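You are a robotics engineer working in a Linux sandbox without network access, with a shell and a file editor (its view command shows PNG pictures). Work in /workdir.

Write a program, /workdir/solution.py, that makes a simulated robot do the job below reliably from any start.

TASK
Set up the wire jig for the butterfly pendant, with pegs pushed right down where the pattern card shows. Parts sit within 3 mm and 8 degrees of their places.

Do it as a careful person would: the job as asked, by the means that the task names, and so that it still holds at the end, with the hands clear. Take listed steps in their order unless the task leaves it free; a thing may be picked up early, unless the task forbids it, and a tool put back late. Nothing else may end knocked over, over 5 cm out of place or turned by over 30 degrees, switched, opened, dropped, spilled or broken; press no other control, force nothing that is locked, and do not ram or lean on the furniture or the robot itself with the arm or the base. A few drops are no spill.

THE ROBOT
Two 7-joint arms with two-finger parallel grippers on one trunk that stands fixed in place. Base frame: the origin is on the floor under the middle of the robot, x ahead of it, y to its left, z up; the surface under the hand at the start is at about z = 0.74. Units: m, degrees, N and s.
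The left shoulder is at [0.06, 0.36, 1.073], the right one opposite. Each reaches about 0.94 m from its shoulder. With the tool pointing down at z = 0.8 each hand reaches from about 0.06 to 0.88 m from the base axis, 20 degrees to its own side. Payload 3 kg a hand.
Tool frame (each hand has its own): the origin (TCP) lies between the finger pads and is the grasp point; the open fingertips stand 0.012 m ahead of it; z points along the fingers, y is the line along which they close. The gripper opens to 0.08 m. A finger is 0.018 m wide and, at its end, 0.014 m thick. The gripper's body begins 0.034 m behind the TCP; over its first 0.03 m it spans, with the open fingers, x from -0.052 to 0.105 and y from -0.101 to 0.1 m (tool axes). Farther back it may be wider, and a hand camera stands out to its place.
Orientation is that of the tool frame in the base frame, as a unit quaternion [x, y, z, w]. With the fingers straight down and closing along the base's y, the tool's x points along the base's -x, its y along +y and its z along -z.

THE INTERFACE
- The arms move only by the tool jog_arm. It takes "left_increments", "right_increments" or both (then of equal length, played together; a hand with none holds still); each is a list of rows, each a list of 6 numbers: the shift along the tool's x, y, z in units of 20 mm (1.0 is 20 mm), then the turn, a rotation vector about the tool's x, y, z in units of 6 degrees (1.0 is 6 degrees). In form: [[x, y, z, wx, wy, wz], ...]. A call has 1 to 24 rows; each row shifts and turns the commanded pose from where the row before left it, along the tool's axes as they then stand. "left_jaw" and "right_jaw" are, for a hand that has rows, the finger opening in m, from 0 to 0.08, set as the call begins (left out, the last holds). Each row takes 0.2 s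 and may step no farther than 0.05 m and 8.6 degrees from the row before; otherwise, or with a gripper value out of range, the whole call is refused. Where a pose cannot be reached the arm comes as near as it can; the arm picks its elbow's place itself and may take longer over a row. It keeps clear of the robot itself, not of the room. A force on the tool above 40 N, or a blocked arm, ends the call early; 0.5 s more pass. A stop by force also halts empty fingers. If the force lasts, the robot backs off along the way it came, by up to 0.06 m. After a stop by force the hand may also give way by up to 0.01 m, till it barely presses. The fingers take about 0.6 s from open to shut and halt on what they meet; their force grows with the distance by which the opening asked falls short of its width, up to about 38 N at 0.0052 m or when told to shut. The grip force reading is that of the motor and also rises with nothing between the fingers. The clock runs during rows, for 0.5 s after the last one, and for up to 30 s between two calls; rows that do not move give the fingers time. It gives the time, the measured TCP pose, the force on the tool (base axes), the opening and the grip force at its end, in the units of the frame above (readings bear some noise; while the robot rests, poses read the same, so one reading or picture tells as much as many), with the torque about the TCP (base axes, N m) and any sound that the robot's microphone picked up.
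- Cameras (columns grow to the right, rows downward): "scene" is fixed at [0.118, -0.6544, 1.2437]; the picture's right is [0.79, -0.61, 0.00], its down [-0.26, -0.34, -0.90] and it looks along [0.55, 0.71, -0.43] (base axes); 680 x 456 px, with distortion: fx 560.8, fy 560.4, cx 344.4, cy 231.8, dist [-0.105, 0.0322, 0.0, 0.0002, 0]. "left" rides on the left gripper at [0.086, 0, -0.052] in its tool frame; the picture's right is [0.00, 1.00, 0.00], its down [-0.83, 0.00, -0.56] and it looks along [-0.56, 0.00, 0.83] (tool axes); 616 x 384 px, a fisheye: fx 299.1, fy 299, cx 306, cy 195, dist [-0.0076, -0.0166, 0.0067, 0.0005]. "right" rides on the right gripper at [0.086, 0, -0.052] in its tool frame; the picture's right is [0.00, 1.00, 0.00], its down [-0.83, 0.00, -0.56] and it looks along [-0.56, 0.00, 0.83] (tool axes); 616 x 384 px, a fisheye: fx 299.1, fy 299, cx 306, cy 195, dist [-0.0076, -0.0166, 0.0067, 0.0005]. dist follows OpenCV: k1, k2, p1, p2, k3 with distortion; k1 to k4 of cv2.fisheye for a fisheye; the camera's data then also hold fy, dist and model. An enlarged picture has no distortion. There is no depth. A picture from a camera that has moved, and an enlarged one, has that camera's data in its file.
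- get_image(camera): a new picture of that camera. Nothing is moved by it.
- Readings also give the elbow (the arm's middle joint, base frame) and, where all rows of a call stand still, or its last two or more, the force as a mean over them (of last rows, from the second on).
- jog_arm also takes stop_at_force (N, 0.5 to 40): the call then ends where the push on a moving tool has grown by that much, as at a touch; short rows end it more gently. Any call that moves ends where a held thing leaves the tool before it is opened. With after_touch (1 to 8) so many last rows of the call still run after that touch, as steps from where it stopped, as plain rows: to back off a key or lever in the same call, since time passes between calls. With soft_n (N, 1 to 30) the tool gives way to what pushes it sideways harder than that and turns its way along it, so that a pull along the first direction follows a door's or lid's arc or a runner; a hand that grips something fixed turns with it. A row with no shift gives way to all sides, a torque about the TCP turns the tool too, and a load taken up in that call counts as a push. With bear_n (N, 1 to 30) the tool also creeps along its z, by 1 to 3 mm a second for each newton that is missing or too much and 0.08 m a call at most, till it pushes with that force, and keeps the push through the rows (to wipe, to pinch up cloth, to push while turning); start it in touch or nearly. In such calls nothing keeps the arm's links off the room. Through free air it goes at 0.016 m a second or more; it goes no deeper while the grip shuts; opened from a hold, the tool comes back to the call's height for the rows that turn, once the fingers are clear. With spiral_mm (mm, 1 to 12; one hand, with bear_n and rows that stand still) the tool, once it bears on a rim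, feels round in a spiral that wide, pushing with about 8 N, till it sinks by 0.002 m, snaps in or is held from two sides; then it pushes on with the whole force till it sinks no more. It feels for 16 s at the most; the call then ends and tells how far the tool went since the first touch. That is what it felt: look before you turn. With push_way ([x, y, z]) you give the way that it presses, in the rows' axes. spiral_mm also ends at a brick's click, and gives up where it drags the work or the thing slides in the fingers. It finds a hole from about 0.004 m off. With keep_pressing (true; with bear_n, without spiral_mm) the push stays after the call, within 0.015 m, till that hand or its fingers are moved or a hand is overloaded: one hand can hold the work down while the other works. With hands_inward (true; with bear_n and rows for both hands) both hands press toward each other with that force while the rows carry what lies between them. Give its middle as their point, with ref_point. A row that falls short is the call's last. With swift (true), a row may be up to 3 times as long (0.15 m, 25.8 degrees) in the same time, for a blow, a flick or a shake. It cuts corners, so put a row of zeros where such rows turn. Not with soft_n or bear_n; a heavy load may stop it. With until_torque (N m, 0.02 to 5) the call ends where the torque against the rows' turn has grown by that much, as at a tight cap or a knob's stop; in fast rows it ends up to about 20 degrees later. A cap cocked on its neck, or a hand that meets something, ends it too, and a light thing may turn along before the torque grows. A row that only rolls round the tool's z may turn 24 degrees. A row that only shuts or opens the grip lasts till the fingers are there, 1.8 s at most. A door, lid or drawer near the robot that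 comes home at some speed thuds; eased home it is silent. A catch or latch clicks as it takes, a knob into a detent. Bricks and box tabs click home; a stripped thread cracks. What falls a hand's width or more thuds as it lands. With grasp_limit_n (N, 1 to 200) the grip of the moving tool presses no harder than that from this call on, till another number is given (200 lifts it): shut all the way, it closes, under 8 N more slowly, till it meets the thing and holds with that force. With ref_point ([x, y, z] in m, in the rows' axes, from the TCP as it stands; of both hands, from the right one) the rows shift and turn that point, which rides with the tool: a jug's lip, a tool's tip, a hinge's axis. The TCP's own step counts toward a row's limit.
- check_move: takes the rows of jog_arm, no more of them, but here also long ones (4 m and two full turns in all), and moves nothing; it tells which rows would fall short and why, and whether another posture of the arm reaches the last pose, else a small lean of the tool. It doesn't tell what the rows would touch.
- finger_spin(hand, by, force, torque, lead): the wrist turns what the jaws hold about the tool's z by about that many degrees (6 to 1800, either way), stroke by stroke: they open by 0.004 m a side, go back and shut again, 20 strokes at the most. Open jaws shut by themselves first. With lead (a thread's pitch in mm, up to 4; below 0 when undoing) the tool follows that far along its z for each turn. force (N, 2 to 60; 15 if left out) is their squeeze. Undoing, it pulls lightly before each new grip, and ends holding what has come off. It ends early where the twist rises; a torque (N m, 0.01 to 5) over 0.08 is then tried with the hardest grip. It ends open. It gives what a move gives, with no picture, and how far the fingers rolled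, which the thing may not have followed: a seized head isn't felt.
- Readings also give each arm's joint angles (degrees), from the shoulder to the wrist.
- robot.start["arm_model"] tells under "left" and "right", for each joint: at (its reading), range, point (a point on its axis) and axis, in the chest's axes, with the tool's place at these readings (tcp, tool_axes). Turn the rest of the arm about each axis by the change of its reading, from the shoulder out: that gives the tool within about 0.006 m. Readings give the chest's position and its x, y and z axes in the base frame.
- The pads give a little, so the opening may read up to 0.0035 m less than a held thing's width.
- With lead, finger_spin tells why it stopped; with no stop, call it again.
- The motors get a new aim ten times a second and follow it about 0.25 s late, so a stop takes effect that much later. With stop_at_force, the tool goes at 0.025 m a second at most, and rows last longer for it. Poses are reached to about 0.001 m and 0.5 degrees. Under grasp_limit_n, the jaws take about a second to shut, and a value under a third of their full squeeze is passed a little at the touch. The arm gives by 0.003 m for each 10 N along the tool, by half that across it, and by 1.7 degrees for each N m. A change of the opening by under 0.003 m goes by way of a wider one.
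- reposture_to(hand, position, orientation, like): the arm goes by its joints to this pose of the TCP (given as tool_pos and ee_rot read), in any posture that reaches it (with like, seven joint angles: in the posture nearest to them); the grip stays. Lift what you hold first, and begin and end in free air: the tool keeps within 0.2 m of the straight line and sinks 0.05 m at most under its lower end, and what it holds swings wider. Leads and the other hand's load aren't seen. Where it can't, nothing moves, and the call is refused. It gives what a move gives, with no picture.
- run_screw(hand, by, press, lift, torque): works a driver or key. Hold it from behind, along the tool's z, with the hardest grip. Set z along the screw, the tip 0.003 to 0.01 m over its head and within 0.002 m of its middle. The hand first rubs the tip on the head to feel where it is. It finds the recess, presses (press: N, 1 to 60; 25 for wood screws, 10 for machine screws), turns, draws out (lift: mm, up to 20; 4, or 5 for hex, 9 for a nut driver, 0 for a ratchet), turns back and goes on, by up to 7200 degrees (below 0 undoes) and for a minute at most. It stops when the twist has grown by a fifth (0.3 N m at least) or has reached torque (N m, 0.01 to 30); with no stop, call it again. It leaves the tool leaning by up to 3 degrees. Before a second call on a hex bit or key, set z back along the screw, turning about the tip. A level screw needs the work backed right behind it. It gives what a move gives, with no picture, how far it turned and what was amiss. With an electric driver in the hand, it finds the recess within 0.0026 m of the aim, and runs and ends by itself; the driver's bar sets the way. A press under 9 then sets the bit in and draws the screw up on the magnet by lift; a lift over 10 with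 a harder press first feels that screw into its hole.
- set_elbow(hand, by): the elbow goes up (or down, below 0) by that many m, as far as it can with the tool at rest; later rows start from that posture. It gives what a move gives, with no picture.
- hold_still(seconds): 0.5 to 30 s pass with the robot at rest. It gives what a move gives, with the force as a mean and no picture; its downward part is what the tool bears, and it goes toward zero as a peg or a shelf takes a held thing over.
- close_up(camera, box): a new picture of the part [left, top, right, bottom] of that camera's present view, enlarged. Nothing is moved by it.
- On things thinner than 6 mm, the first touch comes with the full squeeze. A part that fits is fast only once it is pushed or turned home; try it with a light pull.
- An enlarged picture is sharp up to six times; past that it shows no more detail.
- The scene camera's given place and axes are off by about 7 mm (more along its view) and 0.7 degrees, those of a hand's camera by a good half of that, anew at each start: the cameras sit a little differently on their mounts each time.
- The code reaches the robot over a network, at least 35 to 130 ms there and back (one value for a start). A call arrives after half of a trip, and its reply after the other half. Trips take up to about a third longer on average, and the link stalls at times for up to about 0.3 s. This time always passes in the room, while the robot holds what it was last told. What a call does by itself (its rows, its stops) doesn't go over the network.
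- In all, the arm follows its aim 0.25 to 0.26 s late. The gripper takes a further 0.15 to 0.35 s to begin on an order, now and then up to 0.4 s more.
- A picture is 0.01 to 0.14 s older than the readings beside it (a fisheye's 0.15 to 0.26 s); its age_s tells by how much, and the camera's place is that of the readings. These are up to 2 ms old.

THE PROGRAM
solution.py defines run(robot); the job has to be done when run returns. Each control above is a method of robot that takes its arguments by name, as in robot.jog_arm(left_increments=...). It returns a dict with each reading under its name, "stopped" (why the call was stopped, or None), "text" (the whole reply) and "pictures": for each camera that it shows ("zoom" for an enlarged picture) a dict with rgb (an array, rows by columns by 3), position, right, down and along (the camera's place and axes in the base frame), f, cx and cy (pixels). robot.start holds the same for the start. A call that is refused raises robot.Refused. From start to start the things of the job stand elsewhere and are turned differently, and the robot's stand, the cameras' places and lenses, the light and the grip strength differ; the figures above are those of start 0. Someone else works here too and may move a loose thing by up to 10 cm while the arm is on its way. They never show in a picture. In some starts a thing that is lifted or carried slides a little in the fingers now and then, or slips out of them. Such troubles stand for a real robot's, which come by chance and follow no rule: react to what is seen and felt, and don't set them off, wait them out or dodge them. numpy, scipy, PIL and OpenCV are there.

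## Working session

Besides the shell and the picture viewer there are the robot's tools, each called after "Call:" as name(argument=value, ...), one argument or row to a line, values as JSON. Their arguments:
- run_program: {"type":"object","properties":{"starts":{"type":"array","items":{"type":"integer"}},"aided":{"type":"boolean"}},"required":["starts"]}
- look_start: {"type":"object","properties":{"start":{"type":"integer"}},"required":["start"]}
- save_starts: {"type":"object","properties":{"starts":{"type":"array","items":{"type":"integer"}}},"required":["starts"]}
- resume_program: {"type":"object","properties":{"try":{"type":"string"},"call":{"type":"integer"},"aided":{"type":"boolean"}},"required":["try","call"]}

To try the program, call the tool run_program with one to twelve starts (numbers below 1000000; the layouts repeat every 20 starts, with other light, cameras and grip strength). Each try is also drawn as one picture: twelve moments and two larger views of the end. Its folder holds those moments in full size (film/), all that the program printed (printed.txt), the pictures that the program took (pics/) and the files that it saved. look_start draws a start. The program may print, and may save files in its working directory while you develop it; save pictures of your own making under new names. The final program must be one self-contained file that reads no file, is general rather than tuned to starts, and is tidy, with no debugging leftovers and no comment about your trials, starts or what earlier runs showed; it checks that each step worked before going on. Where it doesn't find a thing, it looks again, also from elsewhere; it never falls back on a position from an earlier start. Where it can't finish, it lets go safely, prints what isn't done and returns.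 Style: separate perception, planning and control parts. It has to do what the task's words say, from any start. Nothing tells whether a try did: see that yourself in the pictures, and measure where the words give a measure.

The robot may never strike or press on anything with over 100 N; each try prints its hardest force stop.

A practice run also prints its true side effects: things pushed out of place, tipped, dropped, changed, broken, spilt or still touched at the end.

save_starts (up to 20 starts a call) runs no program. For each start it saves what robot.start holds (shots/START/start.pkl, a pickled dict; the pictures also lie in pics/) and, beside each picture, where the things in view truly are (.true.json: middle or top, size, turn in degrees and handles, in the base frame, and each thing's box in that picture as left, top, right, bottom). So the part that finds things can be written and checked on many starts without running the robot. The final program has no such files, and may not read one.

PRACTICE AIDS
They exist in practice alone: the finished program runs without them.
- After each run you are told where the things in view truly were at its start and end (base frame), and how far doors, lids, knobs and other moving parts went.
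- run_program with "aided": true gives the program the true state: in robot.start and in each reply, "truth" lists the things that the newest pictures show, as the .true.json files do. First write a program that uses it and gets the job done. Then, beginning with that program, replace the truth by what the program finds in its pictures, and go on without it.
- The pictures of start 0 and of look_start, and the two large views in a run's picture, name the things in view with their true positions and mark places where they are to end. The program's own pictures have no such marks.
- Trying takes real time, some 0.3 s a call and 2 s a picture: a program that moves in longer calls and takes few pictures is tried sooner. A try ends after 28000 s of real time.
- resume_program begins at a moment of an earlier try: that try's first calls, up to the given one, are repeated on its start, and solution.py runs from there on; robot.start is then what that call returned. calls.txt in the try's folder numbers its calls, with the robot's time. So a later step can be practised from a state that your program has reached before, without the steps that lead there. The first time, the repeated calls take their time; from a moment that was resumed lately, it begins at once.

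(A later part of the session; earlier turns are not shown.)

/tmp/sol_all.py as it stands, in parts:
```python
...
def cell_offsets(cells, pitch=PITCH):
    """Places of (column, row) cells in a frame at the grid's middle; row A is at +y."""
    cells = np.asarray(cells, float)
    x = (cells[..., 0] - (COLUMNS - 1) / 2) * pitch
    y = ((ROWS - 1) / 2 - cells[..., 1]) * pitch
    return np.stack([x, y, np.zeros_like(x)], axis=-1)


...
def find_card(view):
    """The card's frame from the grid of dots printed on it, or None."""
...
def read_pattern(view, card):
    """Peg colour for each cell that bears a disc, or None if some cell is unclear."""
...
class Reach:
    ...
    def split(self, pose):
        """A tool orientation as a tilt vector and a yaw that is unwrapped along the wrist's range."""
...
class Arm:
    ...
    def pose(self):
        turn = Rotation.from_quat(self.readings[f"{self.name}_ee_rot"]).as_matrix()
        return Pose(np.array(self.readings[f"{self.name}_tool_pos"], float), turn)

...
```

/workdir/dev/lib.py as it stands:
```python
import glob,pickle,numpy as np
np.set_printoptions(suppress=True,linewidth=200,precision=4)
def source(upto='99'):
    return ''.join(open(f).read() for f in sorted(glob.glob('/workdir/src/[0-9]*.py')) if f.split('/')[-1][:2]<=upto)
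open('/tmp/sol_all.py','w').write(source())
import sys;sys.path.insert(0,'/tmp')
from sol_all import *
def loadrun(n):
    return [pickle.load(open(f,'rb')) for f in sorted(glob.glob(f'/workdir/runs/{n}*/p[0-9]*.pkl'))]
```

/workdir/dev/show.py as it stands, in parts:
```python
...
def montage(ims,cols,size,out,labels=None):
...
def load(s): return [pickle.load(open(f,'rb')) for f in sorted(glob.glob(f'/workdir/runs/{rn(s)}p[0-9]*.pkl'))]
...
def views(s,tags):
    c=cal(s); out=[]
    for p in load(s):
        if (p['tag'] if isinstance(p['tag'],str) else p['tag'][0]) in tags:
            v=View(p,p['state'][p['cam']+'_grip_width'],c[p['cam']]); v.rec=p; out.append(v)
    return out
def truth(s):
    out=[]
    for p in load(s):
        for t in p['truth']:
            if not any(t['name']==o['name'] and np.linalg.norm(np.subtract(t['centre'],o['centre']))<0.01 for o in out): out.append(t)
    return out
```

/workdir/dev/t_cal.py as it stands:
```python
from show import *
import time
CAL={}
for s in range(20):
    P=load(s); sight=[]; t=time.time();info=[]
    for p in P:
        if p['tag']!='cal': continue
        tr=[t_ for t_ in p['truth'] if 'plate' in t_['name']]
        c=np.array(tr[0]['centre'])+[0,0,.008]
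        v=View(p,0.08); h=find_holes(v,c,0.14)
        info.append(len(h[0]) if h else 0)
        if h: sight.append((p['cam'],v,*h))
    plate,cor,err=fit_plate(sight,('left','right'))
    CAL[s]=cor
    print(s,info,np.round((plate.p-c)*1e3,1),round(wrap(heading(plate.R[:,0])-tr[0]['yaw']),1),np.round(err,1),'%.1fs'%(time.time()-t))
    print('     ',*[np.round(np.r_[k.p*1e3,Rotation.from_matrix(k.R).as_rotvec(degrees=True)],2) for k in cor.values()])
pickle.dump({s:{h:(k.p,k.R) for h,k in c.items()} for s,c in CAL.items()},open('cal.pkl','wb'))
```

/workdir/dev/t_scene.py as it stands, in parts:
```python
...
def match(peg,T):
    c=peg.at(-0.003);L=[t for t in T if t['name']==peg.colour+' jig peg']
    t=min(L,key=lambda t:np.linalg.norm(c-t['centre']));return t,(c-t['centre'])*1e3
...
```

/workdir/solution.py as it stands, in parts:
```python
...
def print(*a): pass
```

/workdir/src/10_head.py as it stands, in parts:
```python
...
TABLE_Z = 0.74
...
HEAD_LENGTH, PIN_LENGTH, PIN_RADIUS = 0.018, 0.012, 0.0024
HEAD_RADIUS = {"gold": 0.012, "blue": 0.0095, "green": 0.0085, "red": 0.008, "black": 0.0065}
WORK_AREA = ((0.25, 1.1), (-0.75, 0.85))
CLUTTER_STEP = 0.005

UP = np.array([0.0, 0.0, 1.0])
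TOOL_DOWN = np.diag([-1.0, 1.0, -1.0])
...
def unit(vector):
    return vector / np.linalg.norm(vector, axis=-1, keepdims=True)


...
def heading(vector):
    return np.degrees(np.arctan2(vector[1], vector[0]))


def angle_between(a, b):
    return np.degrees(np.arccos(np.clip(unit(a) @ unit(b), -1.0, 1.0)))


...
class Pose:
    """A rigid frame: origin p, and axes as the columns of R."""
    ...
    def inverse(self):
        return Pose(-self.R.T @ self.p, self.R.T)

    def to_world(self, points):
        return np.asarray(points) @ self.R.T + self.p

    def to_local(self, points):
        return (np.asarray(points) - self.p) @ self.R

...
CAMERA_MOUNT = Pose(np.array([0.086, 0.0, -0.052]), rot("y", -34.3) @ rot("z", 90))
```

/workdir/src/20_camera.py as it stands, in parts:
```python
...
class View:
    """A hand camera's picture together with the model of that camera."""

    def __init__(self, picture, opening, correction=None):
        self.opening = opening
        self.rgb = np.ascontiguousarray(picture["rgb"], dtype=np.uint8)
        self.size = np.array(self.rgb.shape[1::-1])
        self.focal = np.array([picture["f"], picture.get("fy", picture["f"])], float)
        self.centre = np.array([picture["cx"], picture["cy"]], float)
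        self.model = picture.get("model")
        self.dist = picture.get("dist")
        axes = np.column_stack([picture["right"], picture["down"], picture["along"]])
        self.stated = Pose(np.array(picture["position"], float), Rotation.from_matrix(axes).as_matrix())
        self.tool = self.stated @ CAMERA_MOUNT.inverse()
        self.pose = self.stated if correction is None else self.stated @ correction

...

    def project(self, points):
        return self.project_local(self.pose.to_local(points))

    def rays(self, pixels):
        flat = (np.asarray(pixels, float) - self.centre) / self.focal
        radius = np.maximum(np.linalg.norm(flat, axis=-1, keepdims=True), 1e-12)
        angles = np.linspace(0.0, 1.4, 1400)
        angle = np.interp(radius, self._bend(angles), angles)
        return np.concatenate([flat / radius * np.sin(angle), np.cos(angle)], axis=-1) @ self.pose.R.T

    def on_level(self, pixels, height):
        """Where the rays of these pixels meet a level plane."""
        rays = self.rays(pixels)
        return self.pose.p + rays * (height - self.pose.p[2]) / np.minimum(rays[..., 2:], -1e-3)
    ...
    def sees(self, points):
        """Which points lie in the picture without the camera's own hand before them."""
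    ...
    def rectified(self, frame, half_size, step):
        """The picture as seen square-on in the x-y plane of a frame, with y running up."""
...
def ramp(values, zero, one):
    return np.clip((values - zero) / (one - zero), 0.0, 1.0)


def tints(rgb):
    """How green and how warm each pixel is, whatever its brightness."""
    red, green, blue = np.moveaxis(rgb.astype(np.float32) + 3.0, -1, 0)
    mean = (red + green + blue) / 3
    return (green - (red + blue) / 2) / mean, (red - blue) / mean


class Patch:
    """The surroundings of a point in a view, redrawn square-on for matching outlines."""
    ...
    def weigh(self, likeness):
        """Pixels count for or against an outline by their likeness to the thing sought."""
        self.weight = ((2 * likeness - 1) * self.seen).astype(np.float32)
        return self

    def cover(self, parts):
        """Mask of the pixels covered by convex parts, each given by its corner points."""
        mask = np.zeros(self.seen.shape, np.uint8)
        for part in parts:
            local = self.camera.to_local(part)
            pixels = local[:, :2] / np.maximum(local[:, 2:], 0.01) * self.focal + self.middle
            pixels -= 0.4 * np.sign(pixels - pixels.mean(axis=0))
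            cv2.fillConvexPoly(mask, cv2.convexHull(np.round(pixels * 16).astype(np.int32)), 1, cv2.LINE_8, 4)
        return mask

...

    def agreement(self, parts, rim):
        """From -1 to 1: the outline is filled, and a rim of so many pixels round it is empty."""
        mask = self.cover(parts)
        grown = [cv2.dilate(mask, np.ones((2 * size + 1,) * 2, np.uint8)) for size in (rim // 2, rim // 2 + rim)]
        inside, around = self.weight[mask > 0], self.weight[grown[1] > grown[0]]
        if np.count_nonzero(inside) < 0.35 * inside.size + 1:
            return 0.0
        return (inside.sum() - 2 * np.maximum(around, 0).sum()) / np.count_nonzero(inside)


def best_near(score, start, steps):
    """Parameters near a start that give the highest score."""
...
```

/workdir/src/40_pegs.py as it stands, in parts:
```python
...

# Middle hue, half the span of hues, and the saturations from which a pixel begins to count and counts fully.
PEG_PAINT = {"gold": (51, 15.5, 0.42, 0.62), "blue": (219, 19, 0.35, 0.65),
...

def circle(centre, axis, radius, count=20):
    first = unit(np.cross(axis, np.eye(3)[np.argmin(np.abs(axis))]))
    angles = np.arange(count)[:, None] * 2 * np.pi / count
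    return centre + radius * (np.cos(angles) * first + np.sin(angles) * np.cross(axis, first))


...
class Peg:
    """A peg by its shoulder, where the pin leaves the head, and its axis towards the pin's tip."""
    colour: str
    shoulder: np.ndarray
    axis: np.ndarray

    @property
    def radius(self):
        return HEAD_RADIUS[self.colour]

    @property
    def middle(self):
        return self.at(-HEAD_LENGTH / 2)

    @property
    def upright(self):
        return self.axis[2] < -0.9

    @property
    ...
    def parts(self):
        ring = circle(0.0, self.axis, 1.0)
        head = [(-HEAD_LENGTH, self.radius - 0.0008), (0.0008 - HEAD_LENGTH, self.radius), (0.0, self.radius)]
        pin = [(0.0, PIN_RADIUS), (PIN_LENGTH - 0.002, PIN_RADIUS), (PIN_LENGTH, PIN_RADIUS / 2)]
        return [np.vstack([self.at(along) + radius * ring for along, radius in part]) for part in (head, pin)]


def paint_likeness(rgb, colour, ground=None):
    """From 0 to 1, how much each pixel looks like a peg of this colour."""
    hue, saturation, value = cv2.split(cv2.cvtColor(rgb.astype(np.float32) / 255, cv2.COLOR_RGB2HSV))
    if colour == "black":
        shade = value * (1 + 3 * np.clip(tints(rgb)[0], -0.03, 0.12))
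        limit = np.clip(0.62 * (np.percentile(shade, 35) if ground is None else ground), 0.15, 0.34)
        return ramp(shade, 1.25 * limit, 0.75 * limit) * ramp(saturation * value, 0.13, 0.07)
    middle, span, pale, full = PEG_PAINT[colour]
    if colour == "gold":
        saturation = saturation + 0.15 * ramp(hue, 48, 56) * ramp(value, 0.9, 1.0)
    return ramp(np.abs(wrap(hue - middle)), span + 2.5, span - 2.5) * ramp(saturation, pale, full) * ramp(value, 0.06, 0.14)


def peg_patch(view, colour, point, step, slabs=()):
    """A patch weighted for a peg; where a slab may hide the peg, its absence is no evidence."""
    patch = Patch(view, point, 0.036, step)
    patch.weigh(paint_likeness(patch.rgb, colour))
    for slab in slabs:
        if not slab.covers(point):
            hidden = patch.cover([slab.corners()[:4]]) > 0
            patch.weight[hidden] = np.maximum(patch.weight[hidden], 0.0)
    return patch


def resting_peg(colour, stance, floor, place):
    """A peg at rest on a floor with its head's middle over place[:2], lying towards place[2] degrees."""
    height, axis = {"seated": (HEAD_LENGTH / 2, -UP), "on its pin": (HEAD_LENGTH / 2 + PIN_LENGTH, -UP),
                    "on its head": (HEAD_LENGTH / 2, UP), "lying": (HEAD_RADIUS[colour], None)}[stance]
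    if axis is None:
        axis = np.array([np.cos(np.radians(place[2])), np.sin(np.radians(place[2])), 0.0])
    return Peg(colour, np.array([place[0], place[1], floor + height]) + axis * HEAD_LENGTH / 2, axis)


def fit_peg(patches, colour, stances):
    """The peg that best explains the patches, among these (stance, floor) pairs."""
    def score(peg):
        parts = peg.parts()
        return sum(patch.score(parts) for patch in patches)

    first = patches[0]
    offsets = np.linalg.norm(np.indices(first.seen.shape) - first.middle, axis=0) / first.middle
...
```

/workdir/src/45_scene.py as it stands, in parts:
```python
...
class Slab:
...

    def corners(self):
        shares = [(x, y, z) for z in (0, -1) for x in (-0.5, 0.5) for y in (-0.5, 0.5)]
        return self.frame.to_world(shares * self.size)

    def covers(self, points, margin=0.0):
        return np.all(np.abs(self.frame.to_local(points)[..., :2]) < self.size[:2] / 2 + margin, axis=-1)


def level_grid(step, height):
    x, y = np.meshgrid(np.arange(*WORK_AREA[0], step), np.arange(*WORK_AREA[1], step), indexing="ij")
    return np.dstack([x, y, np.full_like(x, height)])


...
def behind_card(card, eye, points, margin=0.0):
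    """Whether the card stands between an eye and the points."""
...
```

View /workdir/dev/v1.png

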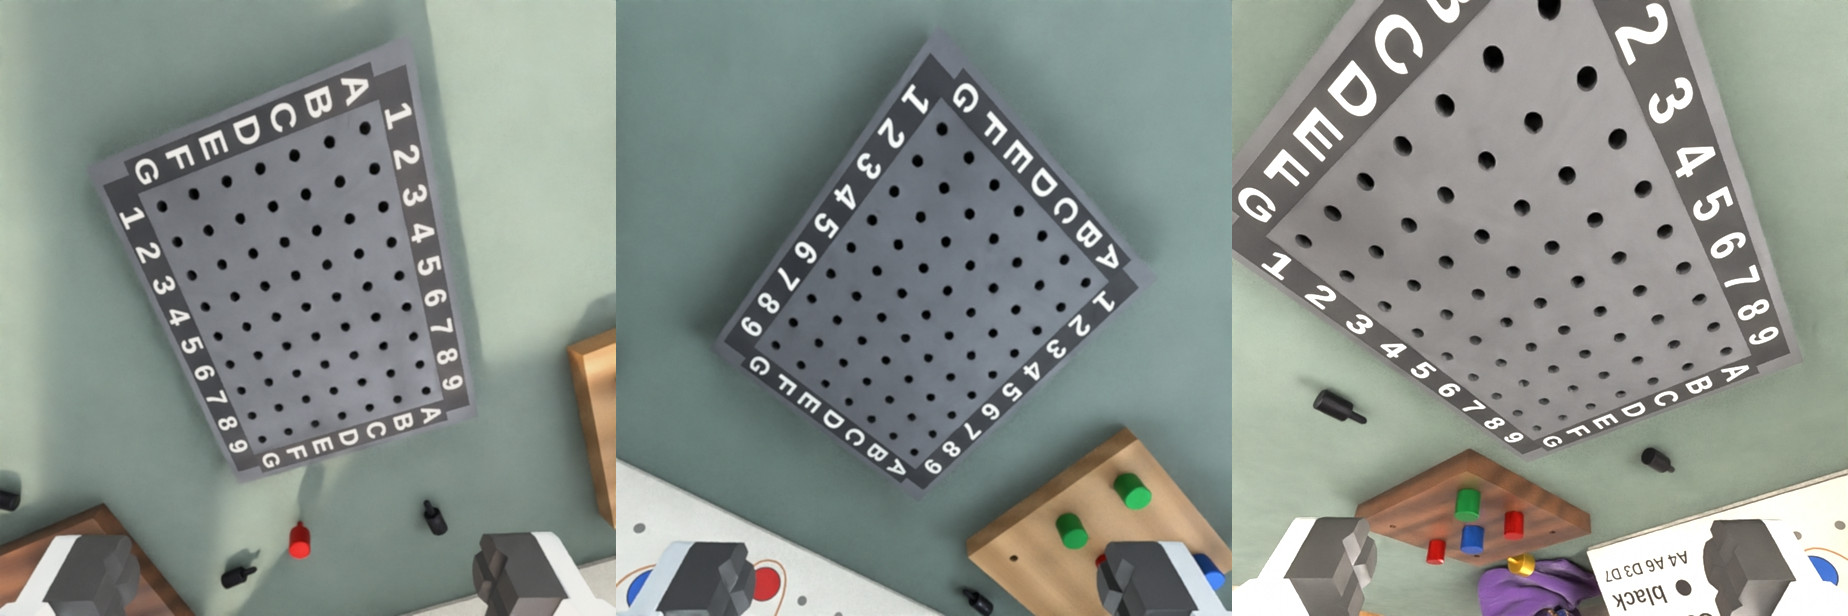

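```bash
cd /workdir && python - <<'EOF'
s=open('src/20_camera.py').read()
s=s.replace('''    def __init__(self, picture, opening, correction=None):
        self.opening = opening
''','''    def __init__(self, picture, tool, opening, correction=None):
        self.tool, self.opening = tool, opening
''').replace("        self.tool = self.stated @ CAMERA_MOUNT.inverse()\n","")
s=s.replace('''    def cover(self, parts):
        """Mask of the pixels covered by convex parts, each given by its corner points."""
        mask = np.zeros(self.seen.shape, np.uint8)
        for part in parts:
            local = self.camera.to_local(part)
            pixels = local[:, :2] / np.maximum(local[:, 2:], 0.01) * self.focal + self.middle
''','''    def project(self, points):
        local = self.camera.to_local(points)
        return local[..., :2] / np.maximum(local[..., 2:], 0.01) * self.focal + self.middle

    def on_level(self, pixel, height):
        ray = self.camera.R @ np.append(np.subtract(pixel, self.middle), self.focal)
        return self.camera.p + ray * (height - self.camera.p[2]) / ray[2]

    def cover(self, parts):
        """Mask of the pixels covered by convex parts, each given by its corner points."""
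        mask = np.zeros(self.seen.shape, np.uint8)
        for pixels in map(self.project, parts):
''')
s=s.replace('''    def agreement(''','''    def best_shift(self, parts, reach):
        """The best score, and the shift in pixels that gives it, as the outline slides about."""
        outline = self.cover(parts)[reach:-reach, reach:-reach].astype(np.float32)
        _, score, _, place = cv2.minMaxLoc(cv2.matchTemplate(self.weight, outline, cv2.TM_CCORR))
        return score, np.subtract(place, reach)

    def agreement(''')
open('src/20_camera.py','w').write(s)

s=open('src/40_pegs.py').read()
a=s.index('# Middle hue');b=s.index('def circle')
s=s[:a]+s[b:]
s=s[:s.index('def paint_likeness')]+'''def paint_likeness(rgb, colour, ground=None):
    """From 0 to 1, how much each pixel looks like a peg of this colour."""
    red, green, blue = cv2.split(rgb.astype(np.float32) / 255)
    value = np.maximum(np.maximum(red, green), blue)
    scale = value + 0.03
    if colour == "gold":
        return ramp((green - blue) / scale, 0.28, 0.40) * ramp((red - green) / scale, -0.14, -0.05)
    if colour == "red":
        return ramp((red - np.maximum(green, blue)) / scale, 0.36, 0.60)
    if colour == "green":
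        return ramp((green - np.maximum(red, blue)) / scale, 0.10, 0.30)
    if colour == "blue":
        return ramp((blue - green) / scale, 0.14, 0.34) * ramp((green - red) / scale, -0.02, 0.14)
    shade = value * (1 + 3 * np.clip(tints(rgb)[0], -0.03, 0.12)) + 1.5 * np.maximum(np.abs(red - blue) - 0.03, 0)
    limit = np.clip(0.62 * (np.percentile(shade, 35) if ground is None else ground), 0.15, 0.34)
    return ramp(shade, 1.25 * limit, 0.75 * limit)


def peg_patch(view, colour, point, step, slabs=()):
    """A patch weighted for a peg; a slab may hide the peg, and its shaded side may pass for black."""
    patch = Patch(view, point, 0.036, step)
    patch.weigh(paint_likeness(patch.rgb, colour))
    for slab in slabs:
        top = patch.cover([slab.corners()[:4]]) > 0
        if not slab.covers(point, -0.008):
            patch.weight[top] = np.maximum(patch.weight[top], -0.1)
        if colour == "black":
            sides = (patch.cover([slab.corners()]) > 0) & ~top
            patch.weight[sides] = np.minimum(patch.weight[sides], 0.0)
    return patch


def resting_peg(colour, stance, place):
    """A peg at rest with its head's middle over place[:2]; lying, it points towards place[2] degrees."""
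    manner, floor = stance
    if manner == "lying":
        height, axis = HEAD_RADIUS[colour], np.array([np.cos(np.radians(place[2])), np.sin(np.radians(place[2])), 0.0])
    else:
        height, axis = HEAD_LENGTH / 2 + PIN_LENGTH * (manner == "on its pin"), UP if manner == "on its head" else -UP
    return Peg(colour, np.array([place[0], place[1], floor + height]) + axis * HEAD_LENGTH / 2, axis)


def stances_near(point, slabs):
    """The (manner, floor height) pairs in which a peg could rest near a point."""
    tops = [slab.top for slab in slabs if slab.covers(point, 0.012)]
    loose = itertools.product(("on its pin", "on its head", "lying"), tops + [TABLE_Z])
    return [("seated", top) for top in tops] + list(loose)


def can_rest(peg, stance, slabs):
    if stance[1] == TABLE_Z:
        return not any(slab.covers(peg.middle, 0.002) for slab in slabs)
    return any(slab.top == stance[1] and slab.covers(peg.middle, -0.012 * (stance[0] == "seated")) for slab in slabs)


@dataclass
class Sighting:
    """What one view says about one peg: for each stance, the best placing and its merit."""
    colour: str
    pegs: dict
    merits: dict
    agreement: float
    distance: float


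def sight_peg(view, colour, point, slabs):
    """Try a peg's outline in each stance on the blob at a point; None if none fits."""
    patch = peg_patch(view, colour, point, 0.0005, slabs)

    def placed(stance, shift, yaw):
        height = resting_peg(colour, stance, (0, 0, 0)).middle[2]
        return resting_peg(colour, stance, (*patch.on_level(patch.middle + shift, height)[:2], yaw))

    pegs, scores = {}, {}
    for stance in stances_near(point, slabs):
        for yaw in range(0, 360, 12) if stance[0] == "lying" else [0]:
            score, shift = patch.best_shift(placed(stance, np.zeros(2), yaw).parts(), 14)
            if score > scores.get(stance, 0) and can_rest(placed(stance, shift, yaw), stance, slabs):
                pegs[stance], scores[stance] = placed(stance, shift, yaw), score
    if not pegs:
        return None
    best = max(scores, key=scores.get)
    agreement = patch.agreement(pegs[best].parts(), 4)
    merits = {stance: score / scores[best] for stance, score in scores.items()}
    return Sighting(colour, pegs, merits, agreement, np.linalg.norm(point - view.pose.p)) if agreement > 0.3 else None


def refine_peg(view, peg, stance, slabs):
    """The exact place of a peg whose stance is known."""
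    patch = peg_patch(view, peg.colour, peg.middle, 0.00025, slabs)
    count = 3 if peg.lying else 2
    place = best_near(lambda x: patch.score(resting_peg(peg.colour, stance, x).parts()),
                      [*peg.middle[:2], heading(peg.axis)][:count], [0.001, 0.001, 6][:count])
    return resting_peg(peg.colour, stance, place)


class Track:
    """One peg as known from all its sightings; parallax between them helps to tell its stance."""

    def __init__(self, sighting):
        self.colour, self.sightings = sighting.colour, []
        self.stance = self.peg = None
        self.failures = 0
        self.add(sighting)

    @property
    def confidence(self):
        return sum(sighting.agreement for sighting in self.sightings)

    def gap_to(self, sighting):
        nearest = self.sightings[-1]
        gaps = [np.linalg.norm(peg.middle - nearest.pegs[stance].middle)
                for stance, peg in sighting.pegs.items() if stance in nearest.pegs]
        return min(gaps, default=np.inf) if sighting.colour == self.colour else np.inf

    def add(self, sighting):
        """Take in a sighting; the last one in the list gives the place."""
        if sighting.distance < CLOSE_RANGE:
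            unchanged = sighting.merits.get(self.stance, 0) > 0.8
            self.sightings = (self.sightings[-3:] if unchanged else []) + [sighting]
        else:
            self.sightings.append(sighting)
            self.sightings.sort(key=lambda s: s.agreement / s.distance)
        self.stance = max(self.sightings[-1].pegs, key=self._support)
        self.peg = self.sightings[-1].pegs[self.stance]

    def _support(self, stance):
        place = self.sightings[-1].pegs[stance].middle
        votes = [s.merits[stance] - 30 * np.linalg.norm(s.pegs[stance].middle - place) if stance in s.pegs else 0.5
                 for s in self.sightings]
        unusual = stance[0] == "on its head" or stance[1] > TABLE_Z and stance[0] != "seated"
        return np.average(votes, weights=[s.agreement / s.distance for s in self.sightings]) - 0.1 * unusual


def steepness(view, point):
    return angle_between(point - view.pose.p, -UP)


def coloured_spots(view):
    """(colour, point at peg height) for each peg-sized blob that a view shows from above."""
    below = np.array([*view.pose.p[:2], TABLE_Z + 0.015])
    reach = 1.2 * (view.pose.p[2] - below[2])
    flat, points = view.rectified(Pose(below, np.eye(3)), (reach, reach), 0.0015)
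    seen = view.sees(points) & (np.linalg.norm(points - below, axis=-1) < reach)
    ground = cv2.medianBlur(np.ascontiguousarray(flat[..., 1]), 41) / 255 * 1.2
    for colour, radius in HEAD_RADIUS.items():
        likeness = (paint_likeness(flat, colour, ground) * seen).astype(np.float32)
        blob = cv2.GaussianBlur(likeness, (0, 0), 400 * radius) - cv2.GaussianBlur(likeness, (0, 0), 1700 * radius)
        for point in points[(blob > 0.27) & (blob == ndimage.maximum_filter(blob, 15))]:
            if view.sees(circle(point, UP, radius + 0.005)).all():
                yield colour, point


'''
open('src/40_pegs.py','w').write(s)

s=open('src/45_scene.py').read()
s=s.replace('''    def corners(self):''','''    @property
    def top(self):
        return TABLE_Z + self.size[2]

    def corners(self):''')
s+='''class Scene:
    """What is known of the table."""

    def __init__(self):
        self.plate = self.card = self.pattern = None
        self.blocks, self.tracks = [], []
        self.heights = np.zeros(level_grid(CLUTTER_STEP, TABLE_Z).shape[:2])
        self.seated = {}

    @property
    def slabs(self):
        return [self.plate] + self.blocks

    def hole(self, cell):
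        return self.plate.frame.to_world(cell_offsets(cell))

    def seated_pegs(self):
        return [Peg(colour, self.hole(cell), -UP) for cell, colour in self.seated.items()]

    def in_the_open(self, view, point):
        """Whether a point seen in a view is neither print on the card nor a fleck on the clutter."""
        index = np.round((circle(point, UP, 0.012)[:, :2] - np.array(WORK_AREA)[:, 0]) / CLUTTER_STEP).astype(int)
        inside = np.all((index >= 0) & (index < self.heights.shape))
        return inside and np.mean(self.heights[tuple(index.T)] > 0) < 0.8 and not behind_card(self.card, view.pose.p, point)

    def observe(self, view):
        """Bring the loose pegs up to date with a view; returns the tracks that it shows."""
        shown = []
        for colour, point in coloured_spots(view):
            ray = unit(point - view.pose.p)
            if any(peg.colour == colour and np.linalg.norm(np.cross(peg.middle - point, ray)) < 0.008
                   for peg in self.seated_pegs() + [track.peg for track in shown]):
                continue
            sighting = self.in_the_open(view, point) and sight_peg(view, colour, point, self.slabs)
            if not sighting:
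                continue
            track = min(self.tracks, key=lambda track: track.gap_to(sighting), default=None)
            if track and track.gap_to(sighting) < 0.009:
                track.add(sighting)
            else:
                track = Track(sighting)
                self.tracks.append(track)
            shown.append(track)
        self.tracks = [track for track in self.tracks if track in shown or not self._ought_to_show(view, track.peg)]
        return shown

    @staticmethod
    def _ought_to_show(view, peg):
        near = np.linalg.norm(peg.middle - view.pose.p) < CLOSE_RANGE and steepness(view, peg.middle) < 30
        return near and view.sees(circle(peg.middle, UP, 0.025)).all()


'''
open('src/45_scene.py','w').write(s)
s=open('src/10_head.py').read().replace("CLUTTER_STEP = 0.005\n","CLUTTER_STEP = 0.005\nCLOSE_RANGE = 0.24\n");open('src/10_head.py','w').write(s)
s=open('dev/show.py').read().replace("View(p,p['state'][p['cam']+'_grip_width'],c[p['cam']])","mkview(p,c[p['cam']])")
s+='''def mkview(p,c=None):
    st,h=p['state'],p['cam']
    return View(p,Pose(np.array(st[h+'_tool_pos']),Rotation.from_quat(st[h+'_ee_rot']).as_matrix()),st[h+'_grip_width'],c)
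'''
open('dev/show.py','w').write(s)
s=open('dev/t_cal.py').read().replace("View(p,0.08)","mkview(p)").replace("if p['tag']!='cal': continue","if p['tag'] not in('cal','survey'): continue").replace("tr=[t_ for t_ in p['truth'] if 'plate' in t_['name']]","tr=[t_ for t_ in T if 'plate' in t_['name']]").replace("P=load(s);","P=load(s);T=truth(s);")
open('dev/t_cal.py','w').write(s)
s=open('dev/t_scene.py').read()
s=s[:s.index("    core=")]+'''    sc=Scene();sc.plate=slabs[-1];sc.blocks=blocks;sc.card=card;sc.heights=H;sc.pattern=read_pattern(views(0,['card'])[0],find_card(views(0,['card'])[0]))
    for v in V: sc.observe(v)
    t3=time.time()
    used=[];out=[];conf=[]
    for tr in sc.tracks:
        p=tr.peg;t,e=match(p,T)
        ye=(heading(p.axis)-t['yaw'])%180-90 if p.lying else 0
        if np.abs(e).max()>15: out.append(f'FALSE {p.colour} {p.middle[:2].round(2)} {tr.confidence:.2f}');continue
        used.append(t);conf.append(tr.confidence)
        if np.abs(e).max()>3 or abs(ye)>15: out.append(f'{p.colour} {p.middle[:2].round(2)} {tr.stance[0]} {np.round(e)} {ye:.0f}')
    for t in T:
        if 'jig peg' in t['name'] and t not in used: out.append(f"MISSED {t['name'][:5]} {t['centre']}")
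    print(s,'blk %.1f'%np.abs(be).max(),len(sc.tracks),'t %.1f'%(t3-t2),'conf %.2f'%min(conf),'; '.join(out))
    W[s]=sc
  montage(ims,5,380,'v1.png')
  if len(sys.argv)==1: pickle.dump(W,open('worlds.pkl','wb'))
'''
open('dev/t_scene.py','w').write(s)
EOF
cd dev; python t_cal.py >/dev/null; python t_scene.py
```

```text
0 blk 1.8 16 t 8.9 conf 1.30 FALSE black [0.64 0.12] 0.36; FALSE black [ 0.67 -0.06] 0.42
1 blk 0.8 14 t 8.8 conf 1.67 FALSE black [0.86 0.39] 0.35; MISSED black [0.736, 0.253, 0.761]
2 blk 1.1 16 t 6.8 conf 1.18 FALSE black [0.8  0.46] 0.36; FALSE black [0.79 0.4 ] 0.42; FALSE black [ 0.79 -0.32] 0.37; MISSED black [0.698, 0.22, 0.761]
3 blk 1.1 15 t 8.2 conf 1.78 FALSE black [ 0.88 -0.27] 0.43
4 blk 1.8 13 t 6.6 conf 0.75 gold [ 0.88 -0.26] lying [ 9. -5. -3.] 17; MISSED black [0.829, 0.287, 0.761]
5 blk 0.9 13 t 6.4 conf 1.54 MISSED black [0.726, 0.286, 0.761]
6 blk 1.1 14 t 7.5 conf 0.34 
7 blk 0.7 14 t 8.7 conf 1.47 
8 blk 1.7 15 t 7.0 conf 0.94 FALSE black [0.79 0.45] 0.47
9 blk 1.9 17 t 9.1 conf 1.60 FALSE black [0.8 0.4] 0.33; FALSE black [0.62 0.1 ] 0.42; FALSE black [0.46 0.14] 0.35
10 blk 1.0 15 t 5.8 conf 1.26 FALSE black [0.82 0.36] 0.41
11 blk 0.9 15 t 5.6 conf 1.44 FALSE black [0.65 0.03] 0.35
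12 blk 0.4 16 t 8.4 conf 1.46 FALSE black [0.8  0.46] 0.49; FALSE black [0.66 0.03] 0.35
13 blk 0.7 14 t 10.5 conf 1.60 
14 blk 0.9 16 t 10.1 conf 1.15 FALSE black [ 0.63 -0.22] 0.57; FALSE black [ 0.83 -0.25] 0.32
15 blk 1.1 16 t 6.2 conf 0.48 FALSE black [0.84 0.45] 0.46; FALSE black [ 0.85 -0.21] 0.80
16 blk 1.5 14 t 7.5 conf 0.34 
17 blk 0.9 15 t 7.9 conf 0.34 black [0.75 0.12] lying [9. 1. 3.] 0; FALSE black [ 0.6  -0.11] 0.34
18 blk 1.5 13 t 5.9 conf 1.22 MISSED black [0.833, 0.386, 0.761]
19 blk 1.0 16 t 10.2 conf 1.60 gold [ 0.83 -0.18] lying [ 5. -6.  0.] 84; FALSE black [0.76 0.18] 0.37; FALSE black [0.63 0.12] 0.34; FALSE black [ 0.83 -0.2 ] 0.42; MISSED black [0.768, 0.388, 0.761]
```

```bash
cd /workdir/dev && cat > t_dbg.py <<'EOF'
from show import *
W=pickle.load(open('worlds.pkl','rb'))
ims=[];lab=[]
for s,c,p in eval(sys.argv[1]):
    p=np.array(p);V=sorted([v for v in views(s,['survey']) if v.sees(p)],key=lambda v:steepness(v,p))[:2]
    for v in V:
        pa=peg_patch(v,c,p,0.0005,W[s].slabs);ims+=[pa.rgb,pa.weight*127+128];lab+=[s,'']
montage(ims,12,150,'v1.png',lab)
EOF
python t_dbg.py "[(1,'black',[.736,.253,.765]),(2,'black',[.698,.22,.765]),(19,'black',[.768,.388,.765]),(4,'gold',[.879,-.26,.76]),(19,'gold',[.83,-.18,.755]),(15,'black',[.85,-.21,.755]),(14,'black',[.63,-.22,.755]),(12,'black',[.8,.46,.755]),(9,'black',[.62,.1,.755])]"
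```

```text
(no output)
```

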